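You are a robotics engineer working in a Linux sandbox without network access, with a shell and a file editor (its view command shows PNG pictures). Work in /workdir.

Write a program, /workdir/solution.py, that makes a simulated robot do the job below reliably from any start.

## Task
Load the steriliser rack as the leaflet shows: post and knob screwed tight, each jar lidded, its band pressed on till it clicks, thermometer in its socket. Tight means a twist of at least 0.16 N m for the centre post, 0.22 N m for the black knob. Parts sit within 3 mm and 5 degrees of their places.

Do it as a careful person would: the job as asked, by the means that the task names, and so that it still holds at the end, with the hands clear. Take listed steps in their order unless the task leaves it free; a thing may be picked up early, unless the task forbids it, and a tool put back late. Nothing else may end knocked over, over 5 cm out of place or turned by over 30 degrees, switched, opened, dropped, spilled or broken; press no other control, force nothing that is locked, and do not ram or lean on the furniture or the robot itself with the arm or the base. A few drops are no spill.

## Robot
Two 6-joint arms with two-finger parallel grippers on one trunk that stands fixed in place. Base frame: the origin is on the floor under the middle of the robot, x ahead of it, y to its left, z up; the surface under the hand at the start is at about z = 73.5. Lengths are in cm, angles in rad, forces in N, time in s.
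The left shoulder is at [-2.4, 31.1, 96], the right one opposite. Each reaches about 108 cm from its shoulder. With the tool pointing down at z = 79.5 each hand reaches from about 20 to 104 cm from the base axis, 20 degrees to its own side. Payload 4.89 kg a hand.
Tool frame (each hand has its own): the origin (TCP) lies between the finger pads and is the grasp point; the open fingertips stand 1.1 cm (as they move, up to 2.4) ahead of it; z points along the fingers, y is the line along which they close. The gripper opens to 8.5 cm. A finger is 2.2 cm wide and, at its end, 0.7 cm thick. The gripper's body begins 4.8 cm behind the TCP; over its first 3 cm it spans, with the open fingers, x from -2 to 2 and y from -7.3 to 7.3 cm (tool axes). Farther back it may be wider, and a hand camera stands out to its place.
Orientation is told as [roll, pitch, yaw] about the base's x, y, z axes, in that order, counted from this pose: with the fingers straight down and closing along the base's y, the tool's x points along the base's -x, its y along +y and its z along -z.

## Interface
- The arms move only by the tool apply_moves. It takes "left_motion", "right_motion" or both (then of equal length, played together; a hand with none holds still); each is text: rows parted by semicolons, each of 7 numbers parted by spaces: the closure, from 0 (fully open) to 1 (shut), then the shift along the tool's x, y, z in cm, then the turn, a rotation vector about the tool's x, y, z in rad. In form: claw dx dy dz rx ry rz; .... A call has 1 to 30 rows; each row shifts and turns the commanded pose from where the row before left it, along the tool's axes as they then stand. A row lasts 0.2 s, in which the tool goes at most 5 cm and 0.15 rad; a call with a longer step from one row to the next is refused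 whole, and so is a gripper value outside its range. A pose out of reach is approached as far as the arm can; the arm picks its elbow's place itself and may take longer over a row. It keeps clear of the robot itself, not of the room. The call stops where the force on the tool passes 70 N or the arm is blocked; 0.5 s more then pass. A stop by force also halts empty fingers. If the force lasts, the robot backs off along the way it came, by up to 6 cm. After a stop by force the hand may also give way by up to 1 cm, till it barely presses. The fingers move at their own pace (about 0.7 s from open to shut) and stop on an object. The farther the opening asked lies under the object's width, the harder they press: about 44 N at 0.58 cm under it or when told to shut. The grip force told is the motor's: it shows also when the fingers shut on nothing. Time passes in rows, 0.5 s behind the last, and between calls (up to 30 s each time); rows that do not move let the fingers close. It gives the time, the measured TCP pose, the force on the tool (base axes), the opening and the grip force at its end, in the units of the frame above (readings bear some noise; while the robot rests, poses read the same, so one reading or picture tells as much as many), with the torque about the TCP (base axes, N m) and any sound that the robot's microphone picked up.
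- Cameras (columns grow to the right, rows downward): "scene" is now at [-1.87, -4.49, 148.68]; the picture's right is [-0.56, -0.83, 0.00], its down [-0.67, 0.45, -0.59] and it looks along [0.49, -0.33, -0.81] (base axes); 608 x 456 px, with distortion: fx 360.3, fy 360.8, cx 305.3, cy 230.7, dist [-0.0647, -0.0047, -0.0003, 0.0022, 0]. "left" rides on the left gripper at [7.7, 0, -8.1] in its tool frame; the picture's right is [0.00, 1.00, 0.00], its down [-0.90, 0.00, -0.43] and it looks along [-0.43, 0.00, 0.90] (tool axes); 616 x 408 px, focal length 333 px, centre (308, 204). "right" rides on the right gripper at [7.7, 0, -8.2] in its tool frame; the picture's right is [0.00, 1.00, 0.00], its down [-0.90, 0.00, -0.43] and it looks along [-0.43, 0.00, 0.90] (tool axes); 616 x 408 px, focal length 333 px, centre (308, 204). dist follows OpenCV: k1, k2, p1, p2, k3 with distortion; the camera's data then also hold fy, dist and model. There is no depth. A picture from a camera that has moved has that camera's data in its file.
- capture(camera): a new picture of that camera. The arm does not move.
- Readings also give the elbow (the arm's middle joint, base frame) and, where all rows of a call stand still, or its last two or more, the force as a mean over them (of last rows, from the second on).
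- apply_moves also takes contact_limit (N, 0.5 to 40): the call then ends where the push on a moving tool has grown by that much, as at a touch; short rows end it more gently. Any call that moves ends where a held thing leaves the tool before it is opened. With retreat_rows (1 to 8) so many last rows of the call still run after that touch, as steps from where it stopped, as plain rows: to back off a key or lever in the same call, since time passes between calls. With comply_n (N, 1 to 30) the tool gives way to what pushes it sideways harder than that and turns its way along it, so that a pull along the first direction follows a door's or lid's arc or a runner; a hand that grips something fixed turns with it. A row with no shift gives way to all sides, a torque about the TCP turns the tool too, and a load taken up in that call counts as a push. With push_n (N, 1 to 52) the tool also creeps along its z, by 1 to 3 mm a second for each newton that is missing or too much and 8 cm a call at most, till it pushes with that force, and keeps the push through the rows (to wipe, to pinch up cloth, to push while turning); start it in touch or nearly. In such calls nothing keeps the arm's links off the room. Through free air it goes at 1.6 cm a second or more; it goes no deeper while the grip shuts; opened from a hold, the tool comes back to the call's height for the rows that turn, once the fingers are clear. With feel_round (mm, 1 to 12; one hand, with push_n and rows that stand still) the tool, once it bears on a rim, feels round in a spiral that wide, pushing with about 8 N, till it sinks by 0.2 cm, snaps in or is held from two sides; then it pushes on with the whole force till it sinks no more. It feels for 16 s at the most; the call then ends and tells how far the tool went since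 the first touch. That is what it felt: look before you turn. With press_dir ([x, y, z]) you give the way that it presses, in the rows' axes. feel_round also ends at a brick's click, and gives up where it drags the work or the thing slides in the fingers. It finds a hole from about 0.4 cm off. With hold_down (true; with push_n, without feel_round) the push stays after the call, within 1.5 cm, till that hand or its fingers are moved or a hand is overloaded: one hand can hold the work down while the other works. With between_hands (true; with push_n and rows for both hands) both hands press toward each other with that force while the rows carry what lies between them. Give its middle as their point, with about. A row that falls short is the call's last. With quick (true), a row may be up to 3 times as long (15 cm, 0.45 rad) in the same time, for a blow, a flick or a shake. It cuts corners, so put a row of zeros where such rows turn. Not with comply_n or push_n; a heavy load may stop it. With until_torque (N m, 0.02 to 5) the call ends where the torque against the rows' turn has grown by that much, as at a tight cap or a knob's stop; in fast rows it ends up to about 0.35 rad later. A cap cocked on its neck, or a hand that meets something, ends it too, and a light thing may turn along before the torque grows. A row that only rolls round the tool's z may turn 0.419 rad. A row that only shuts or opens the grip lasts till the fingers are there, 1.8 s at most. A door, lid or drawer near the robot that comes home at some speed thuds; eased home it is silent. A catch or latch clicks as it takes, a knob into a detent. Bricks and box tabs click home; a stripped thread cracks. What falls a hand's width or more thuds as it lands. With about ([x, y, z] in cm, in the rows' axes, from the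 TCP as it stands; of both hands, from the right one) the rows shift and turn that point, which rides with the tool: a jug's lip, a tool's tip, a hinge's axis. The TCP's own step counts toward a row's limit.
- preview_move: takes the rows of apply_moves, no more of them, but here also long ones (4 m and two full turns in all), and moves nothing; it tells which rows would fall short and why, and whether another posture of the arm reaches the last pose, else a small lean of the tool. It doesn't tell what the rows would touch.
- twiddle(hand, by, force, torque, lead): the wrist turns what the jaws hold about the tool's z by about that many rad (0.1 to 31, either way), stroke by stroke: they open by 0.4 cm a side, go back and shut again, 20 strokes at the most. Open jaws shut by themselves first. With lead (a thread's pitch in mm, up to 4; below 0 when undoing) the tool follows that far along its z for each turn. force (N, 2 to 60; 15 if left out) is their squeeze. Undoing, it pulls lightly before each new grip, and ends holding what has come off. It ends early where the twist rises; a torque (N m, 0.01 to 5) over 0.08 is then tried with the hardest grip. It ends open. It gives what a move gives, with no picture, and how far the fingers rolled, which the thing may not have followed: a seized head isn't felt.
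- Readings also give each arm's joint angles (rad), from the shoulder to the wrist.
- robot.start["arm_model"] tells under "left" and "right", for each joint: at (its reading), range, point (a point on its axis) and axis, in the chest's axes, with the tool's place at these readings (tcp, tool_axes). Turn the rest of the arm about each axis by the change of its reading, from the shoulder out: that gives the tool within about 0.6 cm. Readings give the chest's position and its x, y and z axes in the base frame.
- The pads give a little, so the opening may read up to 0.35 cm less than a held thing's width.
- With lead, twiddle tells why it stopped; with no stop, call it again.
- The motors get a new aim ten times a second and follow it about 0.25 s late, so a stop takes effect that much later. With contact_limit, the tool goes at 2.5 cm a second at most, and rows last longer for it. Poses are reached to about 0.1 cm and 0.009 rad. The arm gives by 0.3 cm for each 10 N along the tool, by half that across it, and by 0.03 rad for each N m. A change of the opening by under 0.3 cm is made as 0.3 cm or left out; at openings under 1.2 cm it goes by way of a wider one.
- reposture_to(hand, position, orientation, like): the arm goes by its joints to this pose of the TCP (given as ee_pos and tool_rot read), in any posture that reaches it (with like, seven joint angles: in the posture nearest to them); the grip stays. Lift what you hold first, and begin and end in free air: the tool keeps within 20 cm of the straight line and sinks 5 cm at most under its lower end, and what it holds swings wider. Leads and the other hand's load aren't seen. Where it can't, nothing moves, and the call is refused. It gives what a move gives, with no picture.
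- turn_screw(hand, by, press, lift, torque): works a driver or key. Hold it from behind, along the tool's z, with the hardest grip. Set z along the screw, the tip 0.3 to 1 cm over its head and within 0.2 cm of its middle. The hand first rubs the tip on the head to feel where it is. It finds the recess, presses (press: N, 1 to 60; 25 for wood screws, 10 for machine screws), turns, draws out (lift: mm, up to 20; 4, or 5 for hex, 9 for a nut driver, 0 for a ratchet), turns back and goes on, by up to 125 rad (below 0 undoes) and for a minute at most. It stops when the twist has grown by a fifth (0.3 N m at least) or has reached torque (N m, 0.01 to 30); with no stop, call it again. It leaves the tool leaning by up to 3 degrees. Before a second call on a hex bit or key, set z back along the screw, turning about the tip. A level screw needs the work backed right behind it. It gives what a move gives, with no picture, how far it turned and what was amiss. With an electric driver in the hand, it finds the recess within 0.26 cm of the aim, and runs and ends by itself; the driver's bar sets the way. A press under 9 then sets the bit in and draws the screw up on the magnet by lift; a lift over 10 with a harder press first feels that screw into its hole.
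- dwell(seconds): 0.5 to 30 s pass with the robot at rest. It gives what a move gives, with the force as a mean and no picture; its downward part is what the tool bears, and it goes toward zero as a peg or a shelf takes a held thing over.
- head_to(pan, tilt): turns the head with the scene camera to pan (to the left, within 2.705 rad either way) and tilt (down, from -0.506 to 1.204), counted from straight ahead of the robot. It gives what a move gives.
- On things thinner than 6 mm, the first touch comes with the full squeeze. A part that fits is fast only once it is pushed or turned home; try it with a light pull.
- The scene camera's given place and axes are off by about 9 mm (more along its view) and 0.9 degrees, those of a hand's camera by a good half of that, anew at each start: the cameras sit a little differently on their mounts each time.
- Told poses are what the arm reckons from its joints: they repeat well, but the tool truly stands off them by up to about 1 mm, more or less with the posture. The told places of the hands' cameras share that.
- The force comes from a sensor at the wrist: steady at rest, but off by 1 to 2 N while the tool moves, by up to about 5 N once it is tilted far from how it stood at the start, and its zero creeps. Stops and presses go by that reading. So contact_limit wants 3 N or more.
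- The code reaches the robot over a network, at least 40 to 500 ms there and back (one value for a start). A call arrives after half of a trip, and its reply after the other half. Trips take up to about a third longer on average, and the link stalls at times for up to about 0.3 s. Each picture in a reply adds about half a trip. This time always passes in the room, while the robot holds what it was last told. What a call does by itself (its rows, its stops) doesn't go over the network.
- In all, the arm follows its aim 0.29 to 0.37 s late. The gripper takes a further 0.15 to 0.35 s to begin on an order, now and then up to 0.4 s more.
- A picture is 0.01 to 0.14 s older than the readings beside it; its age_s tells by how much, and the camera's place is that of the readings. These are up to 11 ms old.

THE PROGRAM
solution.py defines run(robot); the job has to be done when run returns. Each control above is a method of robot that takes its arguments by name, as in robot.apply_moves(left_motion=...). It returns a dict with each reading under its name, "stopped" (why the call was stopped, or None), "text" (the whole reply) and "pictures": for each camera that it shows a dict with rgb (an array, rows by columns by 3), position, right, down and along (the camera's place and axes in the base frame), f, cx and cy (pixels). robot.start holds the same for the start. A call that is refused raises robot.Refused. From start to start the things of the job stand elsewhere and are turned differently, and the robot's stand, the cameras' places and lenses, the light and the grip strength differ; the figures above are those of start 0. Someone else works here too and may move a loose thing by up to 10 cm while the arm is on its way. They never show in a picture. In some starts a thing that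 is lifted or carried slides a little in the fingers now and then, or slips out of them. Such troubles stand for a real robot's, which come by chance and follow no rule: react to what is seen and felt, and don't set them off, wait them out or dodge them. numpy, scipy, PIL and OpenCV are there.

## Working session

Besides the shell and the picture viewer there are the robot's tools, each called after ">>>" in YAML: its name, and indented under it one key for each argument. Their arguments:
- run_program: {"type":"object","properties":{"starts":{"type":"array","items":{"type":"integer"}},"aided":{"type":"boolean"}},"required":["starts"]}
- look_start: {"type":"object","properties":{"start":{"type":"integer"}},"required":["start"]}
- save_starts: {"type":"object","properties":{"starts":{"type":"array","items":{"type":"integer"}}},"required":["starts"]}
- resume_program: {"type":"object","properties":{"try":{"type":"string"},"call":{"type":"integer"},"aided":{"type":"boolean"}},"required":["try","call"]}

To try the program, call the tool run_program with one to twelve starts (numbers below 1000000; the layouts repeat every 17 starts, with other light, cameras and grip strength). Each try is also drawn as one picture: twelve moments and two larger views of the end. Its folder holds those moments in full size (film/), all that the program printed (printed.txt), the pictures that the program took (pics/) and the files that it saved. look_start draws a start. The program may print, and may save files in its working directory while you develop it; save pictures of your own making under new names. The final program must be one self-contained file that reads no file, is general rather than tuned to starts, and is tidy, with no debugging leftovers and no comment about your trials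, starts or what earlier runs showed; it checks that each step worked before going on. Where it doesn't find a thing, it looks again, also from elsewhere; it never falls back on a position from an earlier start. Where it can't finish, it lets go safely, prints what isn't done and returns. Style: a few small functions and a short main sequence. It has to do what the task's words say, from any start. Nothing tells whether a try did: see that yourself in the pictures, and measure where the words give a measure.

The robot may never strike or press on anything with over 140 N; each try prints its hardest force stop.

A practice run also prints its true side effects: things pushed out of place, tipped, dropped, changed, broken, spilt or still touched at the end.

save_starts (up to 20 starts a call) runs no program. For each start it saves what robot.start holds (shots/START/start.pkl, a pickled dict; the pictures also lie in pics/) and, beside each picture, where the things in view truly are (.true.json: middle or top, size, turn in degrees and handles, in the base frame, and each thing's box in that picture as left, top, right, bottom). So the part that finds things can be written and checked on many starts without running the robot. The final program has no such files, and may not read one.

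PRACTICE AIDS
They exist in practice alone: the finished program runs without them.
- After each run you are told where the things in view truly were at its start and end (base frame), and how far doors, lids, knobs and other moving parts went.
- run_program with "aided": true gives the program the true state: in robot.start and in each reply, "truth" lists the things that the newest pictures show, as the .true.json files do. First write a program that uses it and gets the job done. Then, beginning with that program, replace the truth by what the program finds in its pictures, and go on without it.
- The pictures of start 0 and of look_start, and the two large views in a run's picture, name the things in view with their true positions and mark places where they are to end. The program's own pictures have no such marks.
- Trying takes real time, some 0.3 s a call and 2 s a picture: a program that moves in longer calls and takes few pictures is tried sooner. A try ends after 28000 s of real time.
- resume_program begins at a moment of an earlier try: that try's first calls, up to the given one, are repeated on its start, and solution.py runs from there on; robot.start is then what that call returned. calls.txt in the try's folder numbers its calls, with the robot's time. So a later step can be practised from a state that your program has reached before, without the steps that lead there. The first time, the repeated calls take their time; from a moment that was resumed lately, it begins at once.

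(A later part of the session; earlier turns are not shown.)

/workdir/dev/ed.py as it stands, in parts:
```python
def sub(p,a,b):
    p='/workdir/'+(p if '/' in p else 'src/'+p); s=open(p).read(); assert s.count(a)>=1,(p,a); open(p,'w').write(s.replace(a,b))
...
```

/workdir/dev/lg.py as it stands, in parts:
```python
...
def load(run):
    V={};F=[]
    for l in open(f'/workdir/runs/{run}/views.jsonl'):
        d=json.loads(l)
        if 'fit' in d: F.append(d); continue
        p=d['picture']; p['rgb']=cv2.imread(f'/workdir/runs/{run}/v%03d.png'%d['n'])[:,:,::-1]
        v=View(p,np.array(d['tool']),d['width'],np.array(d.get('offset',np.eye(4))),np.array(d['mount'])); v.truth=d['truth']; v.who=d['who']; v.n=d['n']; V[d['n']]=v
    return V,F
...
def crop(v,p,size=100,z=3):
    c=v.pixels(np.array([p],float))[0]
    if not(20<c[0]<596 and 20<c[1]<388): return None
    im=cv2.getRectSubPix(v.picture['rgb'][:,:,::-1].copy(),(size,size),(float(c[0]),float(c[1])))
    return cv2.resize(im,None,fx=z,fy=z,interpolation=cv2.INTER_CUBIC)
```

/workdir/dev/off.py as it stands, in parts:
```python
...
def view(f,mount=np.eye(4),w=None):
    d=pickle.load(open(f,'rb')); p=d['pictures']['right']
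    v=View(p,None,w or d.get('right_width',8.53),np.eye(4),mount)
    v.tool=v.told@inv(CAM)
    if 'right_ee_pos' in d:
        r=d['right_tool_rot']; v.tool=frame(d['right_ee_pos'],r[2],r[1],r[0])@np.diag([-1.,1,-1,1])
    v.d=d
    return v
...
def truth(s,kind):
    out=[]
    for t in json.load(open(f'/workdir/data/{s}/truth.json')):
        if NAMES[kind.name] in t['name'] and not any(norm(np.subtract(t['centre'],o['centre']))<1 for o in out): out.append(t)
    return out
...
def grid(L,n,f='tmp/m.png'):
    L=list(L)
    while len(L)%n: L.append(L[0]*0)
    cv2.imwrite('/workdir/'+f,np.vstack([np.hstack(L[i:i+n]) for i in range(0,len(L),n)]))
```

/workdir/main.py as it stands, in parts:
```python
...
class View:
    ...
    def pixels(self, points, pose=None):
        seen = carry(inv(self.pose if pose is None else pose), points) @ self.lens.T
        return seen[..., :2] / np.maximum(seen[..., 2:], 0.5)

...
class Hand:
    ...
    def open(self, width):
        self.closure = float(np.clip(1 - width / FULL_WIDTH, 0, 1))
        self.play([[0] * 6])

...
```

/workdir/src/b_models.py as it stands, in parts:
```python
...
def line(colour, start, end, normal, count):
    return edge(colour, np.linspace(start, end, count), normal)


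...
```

```bash
cd /workdir && cat src/g_carry.py src/h_task.py; cat dev/hook.py dev/exp.py dev/lg.py dev/mk.py dev/sh.sh dev/ed.py
```

```text
# ---------------------------------------------------------------- taking and setting down

GRIPS = {POST: [Grip(6.3, 2.6, 0.9, (0,))],
         JAR: [Grip(4.8, 5.75, 1.15)],
         LID: [Grip(2.3, 1.77, 0.72)],
         BAND: [Grip(0.9, 5.6, 0.65)],
         STAR: [Grip(1.7, 2.52, 0.95, turns=tuple(FIFTHS))],
         KNOB: [Grip(1.2, 3.31, 0.8, (0,))],
         THERMOMETER: [Grip(12.68, 3.55, 0.9, (0.74,), (0,))],
         POST_DOWN: [Grip(5.5, 2.6, 0.9, (0.95,), (0,))],
         JAR_DOWN: [Grip(4.2, 5.75, 1.15, (0.95,), (0,))],
         LID_DOWN: [Grip(1.0, 4.85, 0.9, (0.95,), (0,))],
         BAND_OVER: [Grip(0.8, 5.6, 0.9, (0.95,), (0,))],
         KNOB_DOWN: [Grip(1.1, 3.31, 0.9, (0.95,), (0,))]}


@dataclass
class Load:
    """A part in the fingers."""
    thing: Thing
    grip: Grip
    origin: np.ndarray  # the tool's pose where it was taken
    held: np.ndarray    # its pose in the tool's frame

    def hanging(self, tool):
        return tool[2, 3] - carry(tool @ self.held, self.thing.kind.body)[:, 2].min()


def expect(condition, trouble):
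    if not condition:
        raise Mishap(trouble)


def inspect(hand, thing):
    """Measures a thing from three sides; gives the pictures."""
    x, y, _ = thing.points().mean(0)
    views = overview(hand, [(max(x - 4, 40), y - 14), (max(x - 4, 40), y + 14), (min(x + 15, 72), y)], 42)
    relocate(views, thing)
    return views


def relocate(views, thing):
    seen, score = measure(views, thing, 0.6)
    expect(score > thing.kind.sure, 'it is not where it was')
    thing.pose, thing.propped = seen.pose, seen.propped


def take(hand, scene, option, views):
    """Corrects a planned grip by a close picture, takes the part and lifts it."""
    expect(option, 'there is no way to take it')
    _, _, planned, thing, grip = option
    hand.open(grip.opening)
    expect(hand.move(*route(hand, scene, raised(planned, 7))) and hand.feel(raised(planned, 7), step=1), 'the way to it is not free')
    if views is not None:
        relocate([*views, hand.look()], thing)
    tool = min(grasps(thing, grip, pitch_of(planned)), key=lambda pose: norm((pose - planned)[:3, :3]))
    hand.trim(raised(tool, 7))
    hand.feel(tool)
    hand.trim(tool)
    expect(norm((hand.pose - tool)[:3, 3]) < 0.3, 'the fingers met something')
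    hand.open(grip.width - 0.72)
    held = inv(hand.pose) @ thing.pose
    held[1, 3] -= (held @ frame((0, 0, grip.height)))[1, 3]
    hand.load = Load(thing, grip, hand.pose, held)
    expect(hand.holds(), 'the fingers missed it')
    hand.play(hand.rows([raised(hand.pose, 4)], 1))
    expect(hand.holds(), 'it slipped')


def bring(hand, scene, target, turns):
    """Carries the load to above a target; gives the turn of the part that suits the hand."""
    load = hand.load
    others = scene.points(without=load.thing)
    option = first_in_reach(hand, scene, ranked(placings(target, load.held, turns), load.grip.opening, others))
    expect(option, 'its place is out of reach')
    arrived = hand.move(*route(hand, scene, option[2], load.hanging(option[2])))
    expect(hand.holds(), 'it slipped')
    expect(arrived, 'the way to its place is not free')
    return inv(target) @ option[2] @ load.held


def lower(hand, tool, hover, search=3):
    """Lowers the load to a tool pose, feeling round if it lands early; true if it got there.

    A part that finds no lower place and is only a little high has slid in the fingers.
    """
    force = 3.5 if hand.load.thing.kind is THERMOMETER else 5
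    if not hand.feel(raised(tool, hover + 0.6), step=1):
        return False
    hand.trim(raised(tool, hover + 0.6))
    hand.feel(raised(tool, -0.4), force, 0.2)
    landed = hand.pose
    if landed[2, 3] > tool[2, 3] + 0.25 and hand.holds():
        hand.push(force + 1, feel_round=search, press_dir=list(-hand.pose[2, :3]))
        if hand.pose[2, 3] > landed[2, 3] - 0.2:
            hand.move(landed)
    return hand.pose[2, 3] < tool[2, 3] + 0.9


def is_enclosed(hand):
    """Whether the stem in the fingers is held from both sides."""
    start, middle = hand.pose, raised(hand.pose, 0.5)
    torques = []
    for side in (-0.4, 0.4):
        hand.play(hand.rows([middle @ frame((0, side, 0))], 0.2))
        torques.append(hand.torque @ np.cross(middle[:3, 1], [0, 0, 1]))
    hand.play(hand.rows([middle], 0.2))
    hand.feel(start, 3.5, 0.2)
    return torques[0] - torques[1] > 0.15


def set_in(hand, scene, seat, hover, turns):
    """Brings the load into a seat, which is given in the rack's frame."""
    load, rack = hand.load, scene.rack
    thin = load.thing.kind is THERMOMETER
    turn = bring(hand, scene, rack @ seat, turns)
    above = hand.pose
    for search in (3, 5, 7):
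        expect(thin or find_rack([hand.look()], scene) and apart(rack, scene.rack) < 1, 'the rack is not where it was')
        down = lower(hand, scene.rack @ seat @ turn @ inv(load.held), hover, search)
        expect(hand.holds(), 'it slipped')
        if down and (not thin or is_enclosed(hand)):
            return
        hand.move(raised(hand.pose, hover), above)
    raise Mishap('it does not go in')


def release(hand):
    hand.open(min(hand.width + 1.3, FULL_WIDTH))
    hand.load = None


def withdraw(hand):
    goal = raised(hand.pose, np.clip(HIGH - hand.pose[2, 3], 0, 7))
    hand.move(goal) or hand.move(goal)


def let_go(hand, scene):
    """Puts what the fingers hold back where it came from, and lifts the hand clear."""
    if hand.load and hand.holds():
        origin = hand.load.origin
        if apart(hand.pose, origin) > 1:
            hand.move(*route(hand, scene, origin, hand.load.hanging(hand.pose)))
        lower(hand, origin, 1)
    release(hand)
    withdraw(hand)


def touch(hand, scene, spot, width):
    """Sets the fingertips down on a spot of the rack; gives how far above it they landed."""
    tools = [tool_pose(carry(scene.rack, spot[None])[0] + [0, 0, fingertip(width) + 1], yaw) for yaw in ROUND]
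    option = first_in_reach(hand, scene, ranked(tools, width, scene.points()))
    expect(option and hand.move(*route(hand, scene, option[2])), 'the fingers cannot get to it')
    hand.open(width)
    hand.feel(option[2], 5)
    hand.trim(option[2])
    hand.feel(raised(option[2], -1.6), 5, 0.2)
    return hand.pose[2, 3] - option[2][2, 3] + 1


def free_spot(hand, scene, pitch, turns):
    """A pose on the table, with room around it, where the load can be laid at a pitch and taken again."""
    load, kind = hand.load, hand.load.thing.kind
    others, grip = scene.points(without=load.thing), GRIPS[kind][0]
    middles = np.array([(scene.front() - dx, scene.rack[1, 3] + dy) for dx in (22, 27, 33, 39) for dy in range(-60, 61, 5)])
    room = np.array([norm(others[:, :2] - middle, axis=1).min() for middle in middles])
    for index in np.argsort(0.03 * norm(middles - hand.pose[:2, 3], axis=1) - np.minimum(room, 18)):
        for yaw in (0, 0.8, -0.8, 1.6, -1.6):
            body = carry(frame(yaw=yaw, pitch=pitch), kind.body)
            spot = frame((*middles[index] - body.mean(0)[:2], TABLE - body[:, 2].min()), yaw, pitch)
            ways = [ranked(tools, grip.opening, others)[:1] for tools in (placings(spot, load.held, turns), grasps(Thing(kind, spot), grip, grip.pitches[0]))]
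            if room[index] > np.ptp(body, axis=0).max() / 2 + 1.5 and all(way and way[0][1] > 1.5 and first_in_reach(hand, scene, way) for way in ways):
                return spot
    raise Mishap('there is no room to lay it down')


def lay_free(hand, scene, pitch):
    """Lays the load on a free spot of the table, at a pitch."""
    thing = hand.load.thing
    turns = (0,) if np.sin(pitch) > 0.1 else ROUND
    spot = free_spot(hand, scene, pitch, turns)
    tool = spot @ bring(hand, scene, spot, turns) @ inv(hand.load.held)
    hand.feel(raised(tool, 1.5), 5, 1)
    hand.feel(raised(tool, -0.3), 4, 0.2)
    thing.pose = spot
    release(hand)
    withdraw(hand)


def move_free(hand, scene, thing, views):
    """Moves a part that lies awkwardly to a free spot."""
    kind, grip = thing.kind, GRIPS[thing.kind][0]
    turns = (0, np.pi) if thing.propped or np.sin(kind.rest[1]) > 0.1 else tuple(ROUND)
    grips = [Grip(grip.height, grip.width, reach, turns=turns) for reach in (0.7, 0.3)]
    if kind is THERMOMETER:
        grips += [Grip(height, 0.5, 0.6, turns=turns) for height in (9.3, 7)]
    take(hand, scene, choose(hand, scene, [thing], grips), views)
    lay_free(hand, scene, kind.rest[1])


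def stand_up(hand, scene, thing):
    """Brings a tipped part upright, a quarter turn at a time."""
    move_free(hand, scene, thing, inspect(hand, thing))
    while thing.kind.upright:
        take(hand, scene, choose(hand, scene, [thing], GRIPS[thing.kind]), None)
        pitch = max(lean(thing.pose) - np.pi / 2, 0)
        if pitch < 1:
            thing.kind = thing.kind.upright
        lay_free(hand, scene, pitch)
    thing.pose = frame((*thing.points().mean(0)[:2], TABLE))


# ---------------------------------------------------------------- the steps

def fetch(hand, scene, kind, seat, hover, turns=ROUND):
    """Takes a part of a kind and holds it in its seat."""
    for thing in scene.tipped(kind):
        stand_up(hand, scene, thing)
    expect(scene.of(kind), 'it is not to be seen')
    for moved in (False, True):
        views = inspect(hand, scene.of(kind)[0]) if kind in (POST, KNOB, THERMOMETER) else []
        if kind is POST:
            find_block(views, scene, scene.of(kind)[0])
        option = choose(hand, scene, scene.of(kind), GRIPS[kind], scene.rack @ seat, turns)
        awkward = not option or option[1] < 0.15 or option[3].propped
        if moved or kind not in (KNOB, THERMOMETER) or not awkward:
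            break
        move_free(hand, scene, scene.of(kind)[0], views)
    take(hand, scene, option, views)
    thing = hand.load.thing
    set_in(hand, scene, seat, hover, turns)
    scene.loose.remove(thing)
    release(hand)


def confirm(hand, scene, kind, seat):
    """Looks at a part that was let go, if need be from other places, and notes where it sits."""
    withdraw(hand)
    x, y, _ = (scene.rack @ seat)[:3, 3]
    look, doubt = (DIAL, 0.5) if kind is THERMOMETER else (kind, 0.2)
    for spots in ([], [(x - 4, y - 4), (x - 4, y + 4)]):
        views = overview(hand, spots, 42) or [hand.look()]
        pose, score = fit(views, look, scene.rack @ seat, (doubt, doubt, 0, 0, 0, 0))
        if score > look.sure and apart(pose, scene.rack @ seat) < 2.2 * doubt:
            return scene.loaded.append(Thing(kind, inv(scene.rack) @ pose))
    raise Mishap('it is not in its place')


def put(hand, scene, kind, seat, hover, turns=ROUND):
    fetch(hand, scene, kind, seat, hover, turns)
    confirm(hand, scene, kind, seat)


def screw(hand, scene, kind, start, end, hover, torque):
    """Sets a part on the thread in the rack's middle and turns it tight."""
    fetch(hand, scene, kind, frame((0, 0, start)), hover)
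    scene.loaded.append(Thing(kind, frame((0, 0, end))))
    hand.trim(tool_pose((*scene.rack[:2, 3], hand.pose[2, 3]), heading(hand.pose)))
    tight = any(hand.twiddle(torque) for _ in range(6))
    hand.open(GRIPS[kind][0].opening)
    if not tight or abs(touch(hand, scene, np.array([0, 0, end + kind.body[:, 2].max()]), 0)) > 0.3:
        raise Unfinished(f'the {kind.name} is not screwed home')
    withdraw(hand)


def press(hand, scene, band):
    """Presses a band down with both fingertips till it clicks."""
    hand.clicked = False
    expect(touch(hand, scene, band.pose[:3, 3] + [0, 0, 1.6], 3.8) > -0.5, 'it is not on its jar')
    for force in (25, 38, 52):
        if not hand.clicked:
            hand.push(force)
    expect(hand.clicked, 'it does not click')
    withdraw(hand)


def insert_thermometer(hand, scene):
    x, y, _ = carry(scene.rack, SOCKET[None])[0]
    expect(find_rack(overview(hand, [(x - 3, y - 6), (x - 3, y + 6)], 42), scene), 'the rack is not to be seen')
    put(hand, scene, THERMOMETER, frame(SOCKET), 4.9)


def uncover(hand, scene):
    """Moves the thermometer away if it lies on another part."""
    for thermometer in scene.of(THERMOMETER):
        stem = carry(thermometer.pose, np.linspace((0, 0, 0), (0, 0, 12), 13))
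        if any(norm((stem - thing.pose[:3, 3])[:, :2], axis=1).min() < 3 for thing in scene.of(LID) + scene.of(BAND)):
            move_free(hand, scene, thermometer, inspect(hand, thermometer))


def steps(scene):
    """The leaflet's steps: a name, a function and its arguments."""
    yield 'post', screw, POST, 1.7, 1.2, 1.6, 0.22
    for pocket in POCKETS:
        yield 'jar', put, JAR, frame(pocket), 3
    yield 'lid', uncover
    for jar in scene.racked(JAR):
        yield 'lid', put, LID, raised(jar.pose, 6.77), 1.3
    for lid in scene.racked(LID):
        yield 'band', put, BAND, raised(lid.pose, 0.31), 1.7
        yield 'band', press, scene.loaded[-1]
    yield 'star', put, STAR, frame((0, 0, 9.7)), 4.8, FIFTHS
    yield 'knob', screw, KNOB, 13.0, 12.3, 1.5, 0.29
    yield 'thermometer', insert_thermometer


def persist(hand, scene, name, step, *arguments):
    """Does a step; after a mishap it lets go, looks at the table again and starts anew."""
    for _ in range(6):
        try:
            return step(hand, scene, *arguments)
        except Mishap as trouble:
            print(f'{name}: {trouble}')
            let_go(hand, scene)
            survey(hand, scene)
    raise Unfinished(f'the {name} is not in its place')


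def run(robot):
    idle, hand, scene = Hand(robot, 'left'), Hand(robot, 'right'), Scene()
    idle.move(tool_pose((*idle.pose[:2, 3], 113)), tool_pose((38, 40, 113)))
    try:
        first_survey(hand, scene)
        for step in steps(scene):
            persist(hand, scene, *step)
        print('The rack is loaded.')
    except Unfinished as trouble:
        print(f'Not done: {trouble}.')
    hand.move(raised(hand.pose, max(HIGH - hand.pose[2, 3], 0)))


# ---- development logging
import json as _json, sys as _sys, time as _time, traceback as _tb
_log = open('log.txt', 'w'); _pics = open('views.jsonl', 'w'); _T0 = _time.time(); _S = {'n': 0, 'pic': 0, 'truth': [], 'hand': None}
_STD = ('clock', 'left_', 'right_', 'chest', 'head pan', 'left joints', 'right joints', 'truth')
_NAMES = {'rack': 'steriliser', 'post': 'centre post', 'jar': 'jar of', 'lid': 'glass lid', 'band': 'brass band', 'star': 'star', 'knob': 'knob', 'thermometer': 'thermo'}
def _say(*a): print(*a, file=_log, flush=True)
def _r(v, n=2): return '[' + ' '.join(f'{x:.{n}f}' for x in v) + ']'
def _who(): return '<'.join(f.name for f in _tb.extract_stack()[-3:-8:-1] if f.name not in ('play', 'call', '_wrapped', '<lambda>'))[:40]
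class _Robot:
    def __init__(s, r): s._r = r; s.start = r.start; s.Refused = r.Refused
    def __getattr__(s, name):
        def call(**kw):
            _S['n'] += 1
            try: res = getattr(s._r, name)(**kw)
            except s.Refused as e:
                _say(_S['n'], name, 'REFUSED', str(e)[:200]); raise
            if name == 'capture':
                _S['truth'] = res.get('truth', [])
            elif name == 'preview_move':
                if 'every row is in reach' not in res['text']: _say(_S['n'], 'preview:', res['text'][:160].replace('\n', ' '))
            else:
                h = 'left' if 'left_motion' in kw else 'right'
                extra = [l[:230 if 'stopped in row' not in l else 75] for l in res['text'].split('\n') if l and not l.startswith(_STD) and 'stops so far' not in l]
                opts = {k: v for k, v in kw.items() if 'motion' not in k and k not in ('press_dir', 'hand')}
                _say(_S['n'], _who(), opts or '', _r(res[h + '_ee_pos']), _r(res[h + '_tool_rot']), 'F', _r(res[h + '_ft_force'], 0), 'w', res[h + '_width'], round(res[h + '_grasp_force']), 't%.0f/%.0f' % (res['clock'], _time.time() - _T0), *extra)
            return res
        return call
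_look = Hand.look
def _newlook(s):
    v = _look(s); _S['pic'] += 1; v.n = _S['n']; v.truth = _S['truth']
    cv2.imwrite('v%03d.png' % _S['n'], v.picture['rgb'][:, :, ::-1])
    print(_json.dumps({'n': _S['n'], 'who': _who(), 'tool': s.pose.tolist(), 'width': s.width, 'mount': s.corrections[1].tolist(), 'offset': s.corrections[0].tolist(), 'truth': v.truth,
                       'picture': {k: np.asarray(x).tolist() for k, x in v.picture.items() if k != 'rgb'}}), file=_pics, flush=True)
    return v
Hand.look = _newlook
_fit = fit
def fit(views, kind, pose, spread, about=None):
    p, sc = _fit(views, kind, pose, spread, about)
    who = _who()
    if 'find_parts' not in who and 'calibrate' not in who:
        c = p[:3, 3] + p[:3, 2] * kind.body[:, 2].max() / 2
        T = [t for t in getattr(views[-1], 'truth', []) if _NAMES[kind.name] in t['name']]
        t = min(T, key=lambda t: norm(c - t['centre'])) if T else None
        _say('   fit', kind.name, who, 'v%d' % getattr(views[-1], 'n', 0), _r(p[:3, 3]), 'lean %.1f' % np.degrees(lean(p)), 'moved', _r((p - pose)[:3, 3]), 'score %.2f' % sc,
             *(['err', _r(c - t['centre']), 'tilt', t['tilt']] if t else []))
        print(_json.dumps({'fit': kind.name, 'who': who, 'views': [getattr(v, 'n', 0) for v in views], 'from': pose.tolist(), 'pose': p.tolist(), 'score': float(sc)}), file=_pics, flush=True)
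    return p, sc
_find_parts = find_parts
def find_parts(views, scene):
    _find_parts(views, scene)
    _say('   parts', *[t.kind.name + _r(t.pose[:2, 3], 1) for t in scene.loose], 'rack', _r(scene.rack[:3, 3]), round(heading(scene.rack), 3))
_choose = choose
def choose(*a, **k):
    o = _choose(*a, **k)
    _say('   choose', o and (o[3].kind.name, 'cost %.2f gap %.2f' % o[:2], _r(o[2][:3, 3]), 'yaw %.2f' % heading(o[2]), 'sin pitch %.2f' % o[2][2, 0], o[4].height, o[4].reach))
    return o
_persist = persist
def persist(hand, scene, name, step, *arguments):
    _say('==', name, step.__name__)
    return _persist(hand, scene, name, step, *arguments)
_expect = expect
def expect(condition, trouble):
    if not condition: _say('!! MISHAP', trouble)
    _expect(condition, trouble)
_run = run
def run(robot):
    try: _run(_Robot(robot))
    except Exception:
        _say(_tb.format_exc()); raise
    print('calls', _S['n'], 'real %.0f s' % (_time.time() - _T0))

def _tip(hand, scene, kind, down, pitches, thing=None):
    g = GRIPS[down][0]
    things = [thing] if thing else scene.of(kind)
    for i, pitch in enumerate(pitches):
        grips = [Grip(g.height, g.width, g.reach, (-0.62,), tuple(ROUND) if i == 0 else (0,))]
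        option = choose(hand, scene, things, grips)
        thing = option[3]; things = [thing]
        take(hand, scene, option, [] if i == 0 else None)
        if i == 0:
            # name the part's heading after the tool's
            fix = frame(yaw=heading(hand.load.origin) - heading(thing.pose))
            hand.load.held = hand.load.held @ fix
        thing.kind = down
        lay_free(hand, scene, pitch)
    x, y, _ = thing.points().mean(0)
    _say('   TIPPED', kind.name, _r(thing.pose[:3, 3]), heading(thing.pose), lean(thing.pose))
    overview(hand, [(max(x - 4, 40), y - 14), (max(x - 4, 40), y + 14), (min(x + 15, 72), y)], 42)
    for yaw in (0, 1.5):
        hand.move(*route(hand, scene, tool_pose((x, y, TABLE + 11), yaw))); hand.feel(tool_pose((x, y, TABLE + 11), yaw), step=1); hand.look()
    withdraw(hand)
    return thing

def steps(scene):
    def job(hand, scene):
        made = []
        views = inspect(hand, scene.of(POST)[0]); find_block(views, scene, scene.of(POST)[0])
        for kind, down, pitches in [(JAR, JAR_DOWN, [np.pi / 2]), (LID, LID_DOWN, [1.85]), (BAND, BAND_OVER, [np.pi / 2, np.pi]), (POST, POST_DOWN, [np.pi / 2]), (KNOB, KNOB_DOWN, [np.pi / 2])]:
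            try: made.append(_tip(hand, scene, kind, down, pitches))
            except Mishap as m: print(kind.name, m); let_go(hand, scene)
        table_views(hand, scene); table_views(hand, scene)
        for thing in made:
            if thing.kind is LID_DOWN: continue
            try:
                _say('== stand', thing.kind.name)
                while thing.kind.upright:
                    take(hand, scene, choose(hand, scene, [thing], GRIPS[thing.kind]), None)
                    pitch = max(lean(thing.pose) - np.pi / 2, 0)
                    if pitch < 1: thing.kind = thing.kind.upright
                    lay_free(hand, scene, pitch); hand.look()
            except Mishap as m: print('stand', thing.kind.name, m); let_go(hand, scene)
    yield 'x', job
import sys,json,os; sys.path.insert(0,'/workdir/dev')
from off import *
def load(run):
    V={};F=[]
    for l in open(f'/workdir/runs/{run}/views.jsonl'):
        d=json.loads(l)
        if 'fit' in d: F.append(d); continue
        p=d['picture']; p['rgb']=cv2.imread(f'/workdir/runs/{run}/v%03d.png'%d['n'])[:,:,::-1]
        v=View(p,np.array(d['tool']),d['width'],np.array(d.get('offset',np.eye(4))),np.array(d['mount'])); v.truth=d['truth']; v.who=d['who']; v.n=d['n']; V[d['n']]=v
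    return V,F
def tr(v,kind): return [t for t in v.truth if NAMES[kind.name] in t['name']]
def crop(v,p,size=100,z=3):
    c=v.pixels(np.array([p],float))[0]
    if not(20<c[0]<596 and 20<c[1]<388): return None
    im=cv2.getRectSubPix(v.picture['rgb'][:,:,::-1].copy(),(size,size),(float(c[0]),float(c[1])))
    return cv2.resize(im,None,fx=z,fy=z,interpolation=cv2.INTER_CUBIC)
import glob,sys
src=''.join(open(f).read() for f in sorted(glob.glob('/workdir/src/*.py'))).rstrip()+'\n'
open('/workdir/main.py','w').write(src)
if len(sys.argv)>1:
    open('/workdir/solution.py','w').write(src+(''.join(open('/workdir/dev/%s.py'%h).read() for h in sys.argv[1:]) if sys.argv[1]!='final' else ''))
#!/bin/bash
# usage: sh.sh RUN FROM TO  (call numbers)
awk -v a=$2 -v b=$3 '/^[0-9]+ /{n=$1} n>=a && n<=b' /workdir/runs/$1/log.txt | grep -vE "trim<|overview<|preview:" | sed -E 's/<persist[a-z<>]*//; s/stopped in row [0-9]+ \(right hand\): the force.*/STOP/; s/stopped in row [0-9]+ \(right hand\)://; s/lean 0.0 //; s/\{.contact_limit.: ([0-9.]+)\}/cl\1/; s/ t[0-9]+\/[0-9]+//' | cut -c1-${4:-220}
def sub(p,a,b):
    p='/workdir/'+(p if '/' in p else 'src/'+p); s=open(p).read(); assert s.count(a)>=1,(p,a); open(p,'w').write(s.replace(a,b))
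def cut(p,start,end,new):
    p='/workdir/'+(p if '/' in p else 'src/'+p); s=open(p).read(); i=s.index(start); j=s.index(end,i+1) if end else len(s); open(p,'w').write(s[:i]+new+s[j:])
```

```bash
cd /workdir && cat dev/off.py && ls runs | tail -40 && ls data/0 shots/0 shots/0/pics && python - <<'E'
import json
for s in range(17):
    t=json.load(open(f'/workdir/data/{s}/truth.json'))
    if s==0: print([ (x['name'],x['centre']) for x in t] if isinstance(t,list) else t.keys())
E
```

```text
import sys,json,pickle,time; sys.path.insert(0,'/workdir')
import numpy as np, cv2
import main as M
from main import *
CAM=np.eye(4); CAM[:3,:3]=np.array([[0,1,0],[-0.9028,0,-0.43],[-0.43,0,0.9028]]).T; CAM[:3,3]=[7.7,0,-8.15]
def view(f,mount=np.eye(4),w=None):
    d=pickle.load(open(f,'rb')); p=d['pictures']['right']
    v=View(p,None,w or d.get('right_width',8.53),np.eye(4),mount)
    v.tool=v.told@inv(CAM)
    if 'right_ee_pos' in d:
        r=d['right_tool_rot']; v.tool=frame(d['right_ee_pos'],r[2],r[1],r[0])@np.diag([-1.,1,-1,1])
    v.d=d
    return v
NAMES={'rack':'steriliser','post':'centre post','jar':'jar of','lid':'glass lid','band':'brass band','star':'star','knob':'knob','thermometer':'thermo','block':'block','easel':'leaflet'}
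def truth(s,kind):
    out=[]
    for t in json.load(open(f'/workdir/data/{s}/truth.json')):
        if NAMES[kind.name] in t['name'] and not any(norm(np.subtract(t['centre'],o['centre']))<1 for o in out): out.append(t)
    return out
def draw(v,kind,pose,size=140,z=3,mask=None):
    im=v.picture['rgb'][:,:,::-1].copy() if mask is None else cv2.cvtColor((np.nan_to_num(v.masks[mask],nan=.3)*255).astype(np.uint8),cv2.COLOR_GRAY2BGR)
    P=np.vstack([carry(pose,i) for c,i,o in probes(kind,pose,v.pose[:3,3],0)]); uv=v.pixels(P)
    c=((uv.max(0)+uv.min(0))/2).astype(int); im=cv2.getRectSubPix(im,(size+1,size+1),(float(c[0]),float(c[1]))); im=cv2.resize(im,None,fx=z,fy=z,interpolation=cv2.INTER_CUBIC)
    for u in (uv-c+size//2+.5)*z-.5: cv2.circle(im,tuple(np.round(u*4).astype(int)),4,(255,255,0),-1,cv2.LINE_AA,2)
    return im
def grid(L,n,f='tmp/m.png'):
    L=list(L)
    while len(L)%n: L.append(L[0]*0)
    cv2.imwrite('/workdir/'+f,np.vstack([np.hstack(L[i:i+n]) for i in range(0,len(L),n)]))
007_start6
007_start7
007_start8
007_start9
008_start14
008_start15
008_start16
009_start0
010_start0
011_start0
012_start0
013_start0
014_start0
015_start1
016_start1
016_start4
017_start0
017_start10
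017_start12
017_start15
017_start16
017_start2
017_start3
017_start5
018_start0
018_start12
018_start18
018_start21
018_start23
018_start24
018_start25
018_start26
018_start28
018_start3
018_start30
018_start5
019_start18
019_start25
019_start31
019_start41
data/0:
band0.pkl
band0.png
band1.pkl
band1.png
calls.txt
cherries0.pkl
cherries0.png
cherries1.pkl
cherries1.png
film
film.png
knob0.pkl
knob0.png
knob1.pkl
knob1.png
knob2.pkl
knob2.png
lid0.pkl
lid0.png
lid1.pkl
lid1.png
pics
post0.pkl
post0.png
post1.pkl
post1.png
post2.pkl
post2.png
printed.txt
rack0.pkl
rack0.png
rack1.pkl
rack1.png
rack2.pkl
rack2.png
rack3.pkl
rack3.png
rack4.pkl
rack4.png
solution.py
star0.pkl
star0.png
survey0.pkl
survey0.png
survey1.pkl
survey1.png
survey2.pkl
survey2.png
survey3.pkl
survey3.png
thermometer0.pkl
thermometer0.png
thermometer1.pkl
thermometer1.png
thermometer2.pkl
thermometer2.png
truth.json

shots/0:
pics
start.pkl

shots/0/pics:
000_left.json
000_left.png
000_left.true.json
000_right.json
000_right.png
000_right.true.json
000_scene.json
000_scene.png
000_scene.true.json
[('steriliser rack', [54.6, -42.6, 76.3]), ('jar of cherries', [46.4, -18.6, 77.2]), ('jar of cherries', [53.2, 9.3, 77.2]), ('jar of cherries', [39.6, 1.1, 77.2]), ('jar of cherries', [31.0, -7.3, 77.2]), ('jar of cherries', [57.4, -23.2, 77.2]), ('glass lid', [46.0, -73.7, 75.0]), ('glass lid', [37.3, -52.8, 75.0]), ('glass lid', [56.0, -58.2, 75.0]), ('glass lid', [34.9, -75.8, 75.0]), ('glass lid', [49.6, -85.8, 75.0]), ('blue hold-down star', [60.7, -7.5, 74.8]), ('dial thermometer', [36.5, -63.8, 74.6]), ('centre post', [62.2, -65.8, 80.9]), ('brass band', [31.6, -35.2, 74.3]), ('brass band', [54.5, -70.7, 74.3]), ('brass band', [33.0, -94.9, 74.3]), ('brass band', [62.4, -85.5, 74.3]), ('brass band',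 [65.3, 7.8, 74.3]), ('black knob', [65.9, -73.6, 75.4]), ('leaflet', [81.1, -17.0, 86.8])]
```

View /workdir/start0/pics/000_scene.png

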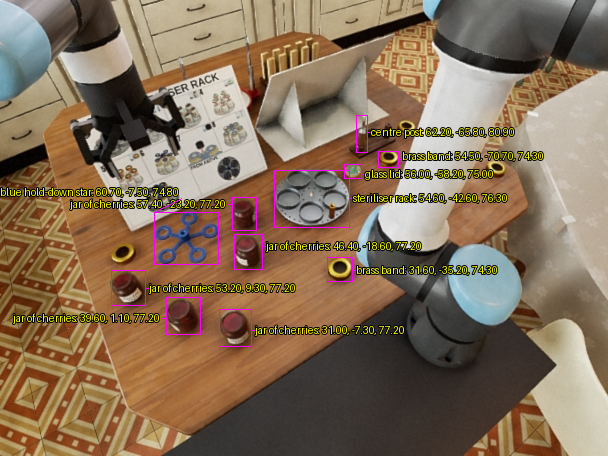

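```bash
cd /workdir && python - <<'E'
import sys; sys.path.insert(0,'dev')
from off import *
import glob
L=[]
for s in range(17):
    T=json.load(open(f'/workdir/data/{s}/truth.json'))
    rack=[t for t in T if 'steriliser' in t['name']][0]['centre']
    P=np.array([t['centre'] for t in T if 'leaflet' not in t['name']])
    E=[t['centre'][:2] for t in T if 'leaflet' in t['name']]
    # orthophoto
    step=0.5; xs=np.arange(100,5,-step); ys=np.arange(40,-130,-step)
    G=np.stack(np.meshgrid(xs,ys,indexing='ij'),-1); G=np.concatenate([G,np.full(G.shape[:2]+(1,),73.5)],-1)
    img=np.zeros(G.shape,np.uint8); best=np.full(G.shape[:2],1e9)
    for f in sorted(glob.glob(f'data/{s}/survey*.pkl')):
        v=view(f); uv=v.pixels(G).astype(np.float32)
        im=cv2.remap(v.picture['rgb'][:,:,::-1].copy(),uv,None,cv2.INTER_LINEAR)
        d=norm(uv-[308,150],axis=2); ok=(uv[...,0]>0)&(uv[...,0]<615)&(uv[...,1]>0)&(uv[...,1]<300)&(d<best)
        img[ok]=im[ok]; best[ok]=d[ok]
    for y in (rack[1]-45,rack[1]+45):
        c=int((40-y)/step); cv2.line(img,(c,0),(c,190),(0,255,0),1)
    cv2.line(img,(0,int((100-30)/step)),(340,int((100-30)/step)),(0,255,0),1)
    L.append(img)
    print(s,np.round(rack[:2],1),'x',P[:,0].min(),P[:,0].max(),'dy',round(P[:,1].min()-rack[1],1),round(P[:,1].max()-rack[1],1),'y',P[:,1].min(),P[:,1].max(),E[:2])
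grid(L,4)
E
```

```text
0 [ 54.6 -42.6] x 31.0 65.9 dy -52.3 51.9 y -94.9 9.3 [[81.1, -17.0]]
1 [ 67.9 -44.9] x 37.1 74.3 dy -48.3 35.9 y -93.2 -9.0 []
2 [ 58.6 -51. ] x 36.4 71.5 dy -52.9 53.0 y -103.9 2.0 [[86.1, -27.0]]
3 [ 55.2 -39.5] x 24.5 67.3 dy -50.5 38.1 y -90.0 -1.4 [[81.1, -17.0], [81.0, -65.0]]
4 [ 53.6 -41. ] x 25.5 63.9 dy -49.9 48.4 y -90.9 7.4 []
5 [ 51.7 -46.8] x 29.4 72.8 dy -51.7 53.8 y -98.5 7.0 [[86.1, -22.0], [86.0, -70.0]]
6 [ 58.6 -46. ] x 30.4 69.3 dy -55.1 43.5 y -101.1 -2.5 []
7 [ 53.8 -40.8] x 28.6 65.0 dy -52.7 52.0 y -93.5 11.2 [[81.1, -17.0]]
8 [ 53.6 -41. ] x 28.2 66.2 dy -55.0 50.4 y -96.0 9.4 [[81.1, -17.0]]
9 [ 63.6 -46. ] x 41.1 77.7 dy -48.5 52.8 y -94.5 6.8 []
10 [ 64.8 -46.5] x 34.8 77.1 dy -53.5 51.5 y -100.0 5.0 []
11 [ 56.3 -43.6] x 27.6 67.0 dy -49.6 47.5 y -93.2 3.9 [[81.1, -17.0]]
12 [ 55.7 -40.2] x 24.5 65.4 dy -48.2 53.2 y -88.4 13.0 []
13 [ 59.4 -48. ] x 31.2 71.7 dy -51.5 45.3 y -99.5 -2.7 []
14 [ 53.6 -46. ] x 26.9 63.7 dy -48.5 52.6 y -94.5 6.6 [[81.1, -22.0], [81.0, -70.0]]
15 [ 57.3 -40.5] x 26.5 66.6 dy -54.4 56.0 y -94.9 15.5 [[81.1, -17.0], [81.0, -65.0]]
16 [ 53.6 -51. ] x 31.4 64.4 dy -54.7 54.4 y -105.7 3.4 [[81.1, -27.0]]
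```

View /workdir/tmp/m.png

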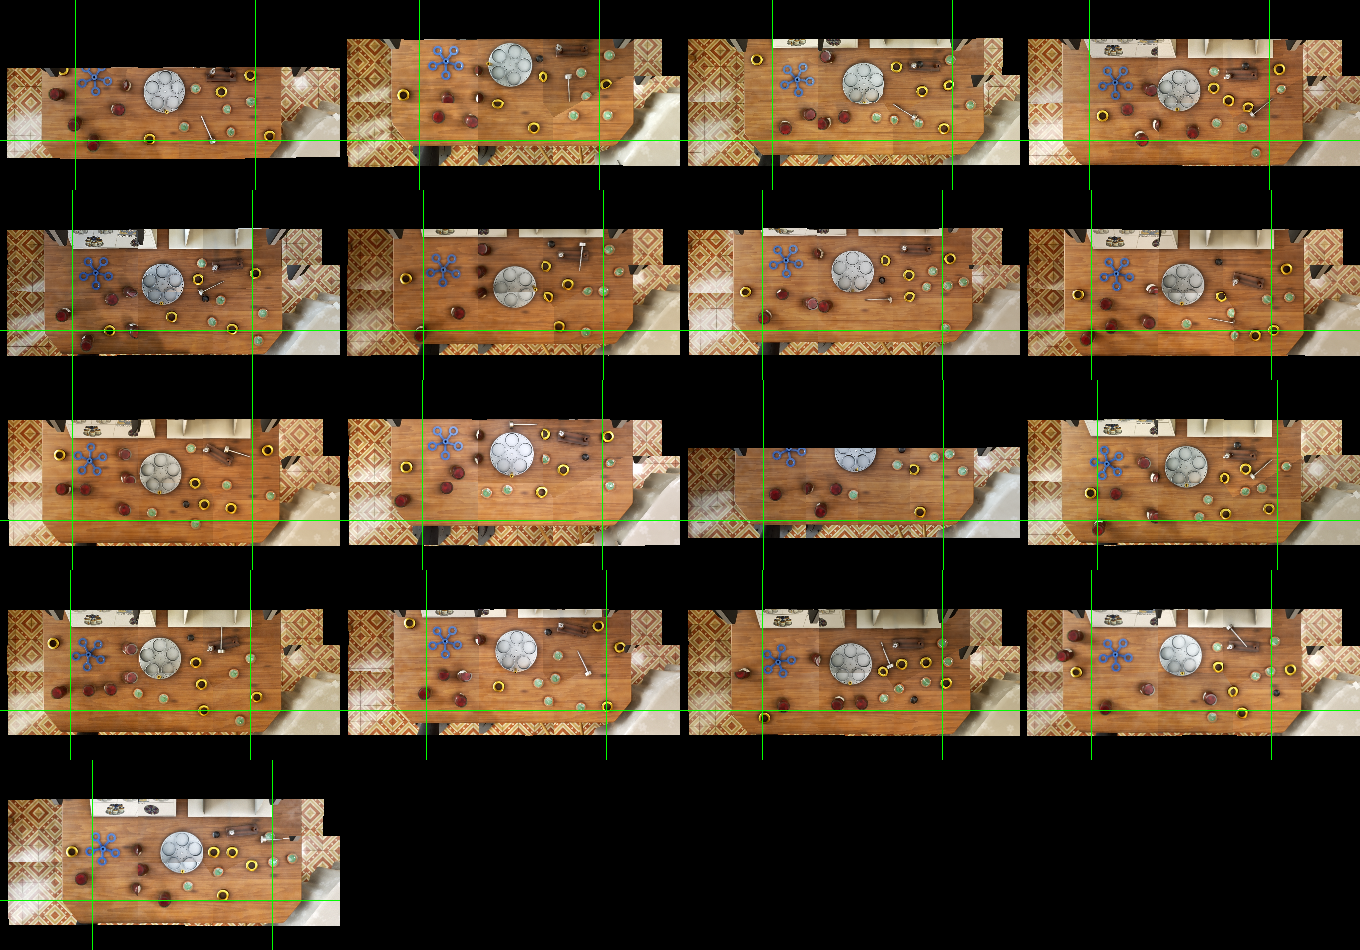

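```bash
cd /workdir && python - <<'E'
import sys; sys.path.insert(0,'dev')
from ed import *
sub('g_carry.py','for dy in range(-60, 61, 5)','for dy in range(-40, 41, 5)')
E
python dev/mk.py hook
python - <<'E'
import sys; sys.path.insert(0,'dev')
from lg import *
for run in ['019_start18','019_start25','019_start31','019_start41','018_start23','017_start3','018_start18','017_start0']:
    V,F=load(run)
    seen={}
    for n,v in V.items():
        for t in v.truth:
            if t.get('tilt',0)>40 and 'thermo' not in t['name'] and 'leaflet' not in t['name'] and t['centre'][2]>70 and t['centre'][2]<78:
                seen.setdefault((t['name'],tuple(np.round(t['centre']).astype(int).tolist()),round(t['tilt'])),[]).append(n)
    print(run)
    for k,n in seen.items(): print('  ',k,n)
print(t)
E
```

```text
019_start18
   ('jar of cherries', (42, -2, 76), 90) [64, 67, 70, 73, 76, 82, 103, 109, 115, 118, 121, 127]
   ('glass lid', (44, -105, 75), 135) [103, 109, 115, 118, 121]
019_start25
   ('jar of cherries', (32, 19, 76), 90) [66, 70, 73, 76, 79, 85, 99, 102, 106, 109, 112, 118, 156, 159, 162, 165, 168, 174, 181, 198, 201, 204, 207, 210, 214, 217, 220, 224, 227, 231, 234, 237, 240, 244, 248, 254]
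   ('glass lid', (46, -96, 75), 136) [99, 102, 106, 109, 112, 181, 198, 201, 204, 207, 210, 214, 231, 234, 237, 332]
   ('brass band', (32, -6, 74), 180) [156, 159, 162, 165, 168, 174, 181, 198, 201, 204, 207, 210, 214, 217, 220, 224, 227, 231, 234, 237, 240, 244, 248, 254, 273]
   ('brass band', (32, -6, 76), 90) [293]
019_start31
   ('centre post', (39, -26, 75), 90) [190, 193, 196, 199, 202, 208, 225, 228, 231, 234, 237, 241, 244, 247, 251, 254, 258, 261, 264, 267, 271, 275, 281]
019_start41
   ('brass band', (49, 9, 74), 180) [188, 194, 200, 203, 206, 212, 233, 242, 245, 251, 297, 304, 308]
018_start23
   ('jar of cherries', (74, -20, 76), 90) [97, 100, 103, 107, 110, 114, 119, 126, 135, 140, 152, 159, 164, 172, 181, 186, 198, 206, 211, 214, 217, 221, 225, 231, 236, 239, 242, 246, 249, 254, 259, 262, 265, 269, 272, 276, 281, 284, 287, 291, 295, 301, 306, 309, 312, 316, 319, 324, 329, 332, 335, 339, 342, 346]
017_start3
   ('jar of cherries', (30, -44, 76), 90) [145, 148, 151, 155, 159, 165, 170, 176, 180, 186, 191, 199, 203, 211, 216, 225, 229, 237, 242, 245, 248, 252, 255, 260, 265, 268, 271, 275, 278, 282, 287, 290, 293, 297, 301, 307, 312, 315, 318, 322, 325, 330, 335, 338, 341, 345, 348, 352]
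018_start18
017_start0
   ('black knob', (45, -94, 75), 180) [555, 561, 566, 584, 587, 590, 593, 598, 602, 640, 644, 654, 657, 660, 665, 672, 704, 724, 727, 730, 733, 738, 745, 780, 798, 801, 804, 807, 812, 816, 853, 857]
{'name': 'brass band', 'centre': [49.3, -38.9, 82.4], 'size': [5.8, 5.8, 1.6], 'yaw': -90.0, 'tilt': 0, 'foot_top_z': [81.6, 83.2]}
```

```bash
cd /workdir && python - <<'E'
import sys; sys.path.insert(0,'dev')
from lg import *
cases=[('019_start18',(42.3,-2.1,76.3),60,130),('019_start25',(32.4,18.7,76.3),66,250),('018_start23',(74,-20.1,76.3),97,346),('017_start3',(30.5,-44,76.3),145,352),
('019_start18',(44,-105,75),100,125),('019_start25',(46,-96,75),99,240),('019_start25',(32,-6,74.3),156,255),('019_start41',(49,9,74.3),188,300),('018_start18',(54.2,6.1,74.3),402,900),('019_start31',(38.6,-25.6,74.8),190,280)]
L=[]
for run,p,a,b in cases:
    V,F=load(run)
    C=[(n,crop(v,p,70 if run!='019_start31' else 140,2 if run!='019_start31' else 1)) for n,v in V.items() if a<=n<=b and 'overview' in v.who]
    C=[(n,c) for n,c in C if c is not None][:9]
    for n,c in C: cv2.putText(c,str(n),(2,12),0,.4,(255,255,255))
    L+= [c for n,c in C]+[np.zeros((140,140,3),np.uint8)]*(9-len(C))
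grid(L,9)
E
```

```text
(no output)
```

View /workdir/tmp/m.png

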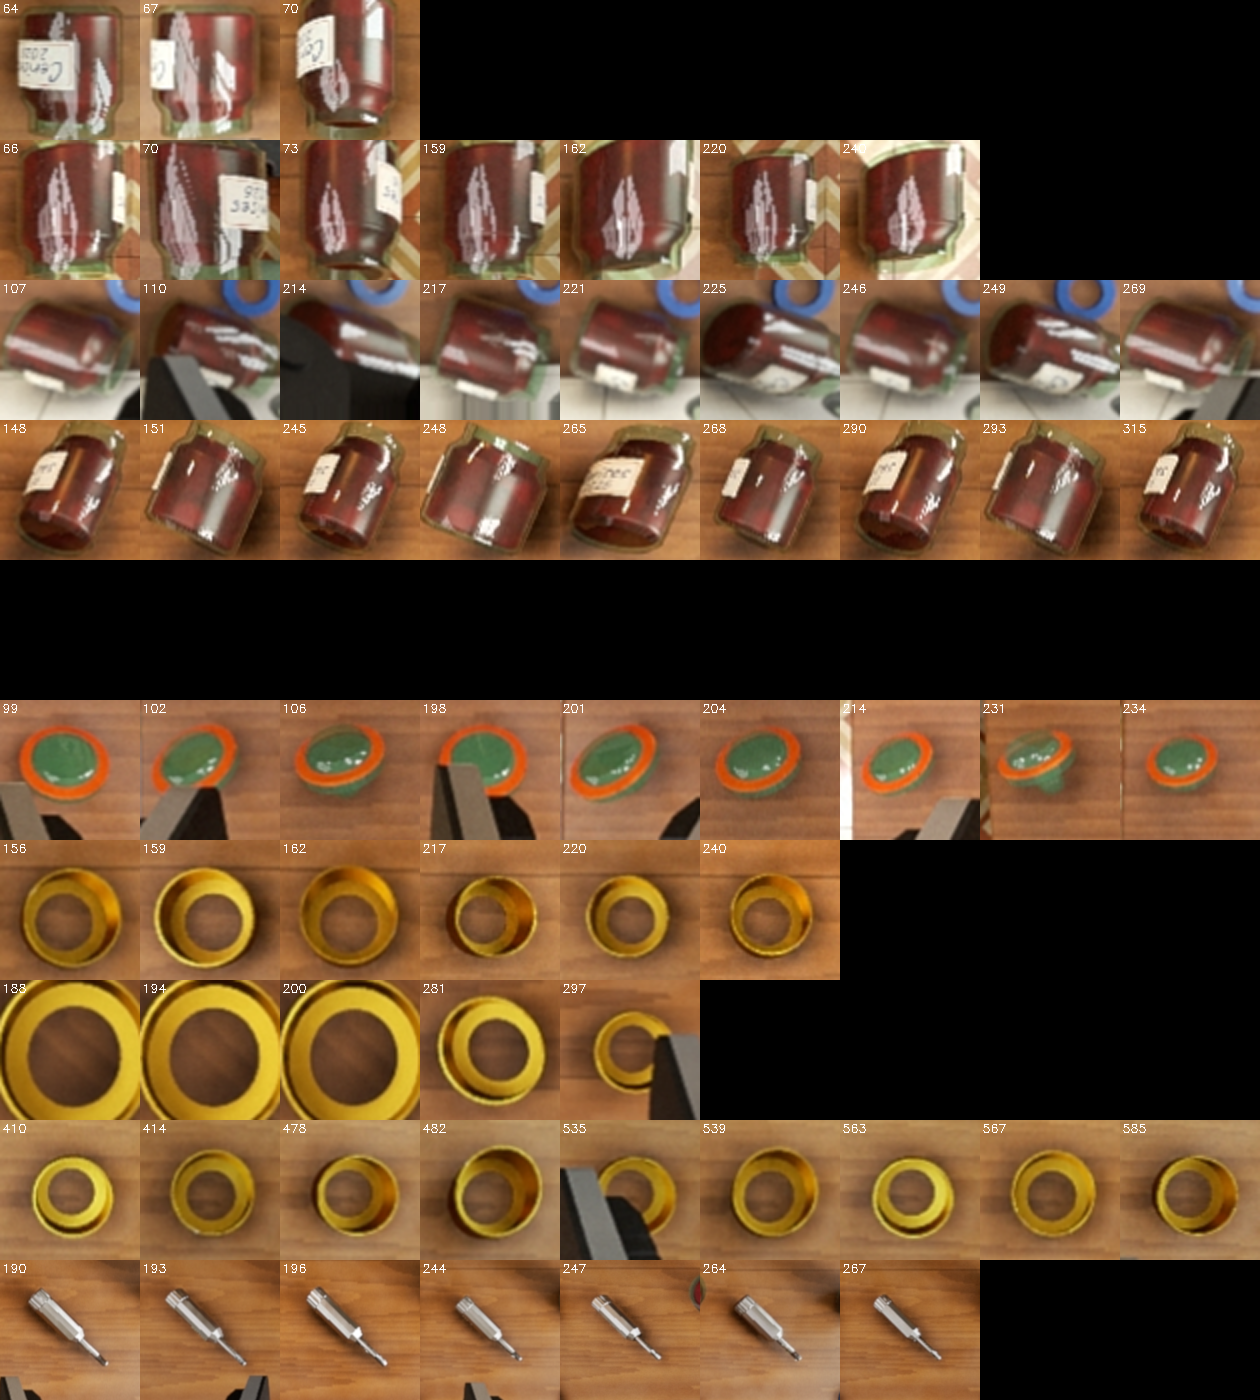

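```bash
cd /workdir && python - <<'E'
import sys; sys.path.insert(0,'dev')
from lg import *
for run in ['019_start18','019_start25','019_start31','019_start41','018_start23','017_start3','018_start18','017_start0']:
    V,F=load(run)
    G=[];last=None
    for n,v in V.items():
        w='S' if 'table_views' in v.who else 'I' if 'overview' in v.who else 'c'
        if last==w and w!='c' and len(G[-1][1])<(6 if w=='S' else 3): G[-1][1].append(n)
        else: G.append((w,[n]))
        last=w
    lo={'019_start18':60,'019_start25':60,'019_start31':185,'019_start41':185,'018_start23':95,'017_start3':143,'018_start18':400,'017_start0':550}[run]
    print(run,' '.join(w+str(g[0])+('-%d'%g[-1] if len(g)>1 else '') for w,g in G if g[0]>=lo)[:400])
    if run=='019_start25':
        print([t for t in V[198].truth if t['tilt']>40 and t['centre'][2]<80])
E
```

```text
019_start18 I64-70 c73 c76 c82 I103-115 c118 c121 c127
019_start25 I66-73 c76 c79 c85 I99-106 c109 c112 c118 I156-162 c165 c168 c174 c181 I198-204 c207 c210 S214-231 S234-254 c273 c293 c314 c332
[{'name': 'jar of cherries', 'centre': [32.4, 18.7, 76.4], 'size': [5.8, 5.8, 7.4], 'yaw': -90.0, 'tilt': 90, 'foot_top_z': [73.0, 79.8]}, {'name': 'glass lid', 'centre': [45.9, -96.3, 75.1], 'size': [4.9, 4.8, 3.1], 'yaw': -94.0, 'tilt': 136, 'foot_top_z': [71.7, 78.5]}, {'name': 'dial thermometer', 'centre': [63.8, -79.6, 74.6], 'size': [3.6, 3.5, 13.4], 'yaw': 1.0, 'tilt': 83, 'foot_top_z': [71.4, 77.7]}, {'name': 'brass band', 'centre': [32.5, -6.0, 74.3], 'size': [5.8, 5.8, 1.6], 'yaw': 26.0, 'tilt': 180, 'foot_top_z': [73.5, 75.1]}]
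019_start31 I190-196 c199 c202 c208 I225-231 c234 c237 S241-258 S261-281 c327 c346
019_start41 I188-200 c203 c206 c212 I233-239 c242 c245 c251 I270-281 c284 c287 S291-308 S311-331
018_start23 S97-114 c119 c126 c135 c140 c152 c159 c164 c172 c181 c186 c198 c206 S211-231 S236-254 S259-276 S281-301 S306-324 S329-346
017_start3 S145-165 c170 c176 c180 c186 c191 c199 c203 c211 c216 c225 c229 c237 S242-260 S265-282 S287-307 S312-330 S335-352
018_start18 S404-421 c426 c437 c447 c454 S472-492 c497 c504 c513 S529-547 c552 S557-574 S579-599 S604-622 S627-644 c649 c656 c662 c672 S691-711
017_start0 I555-561 S566-584 I587-593 c598 c602 c606 c614 c619 S634-651 I654-660 c665 c672 c676 c684 c689 S704-724 I727-733 c738 c745 c749 c757 c765 S780-798 I801-807 c812 c816 c820 c825 c833 S847-864
```

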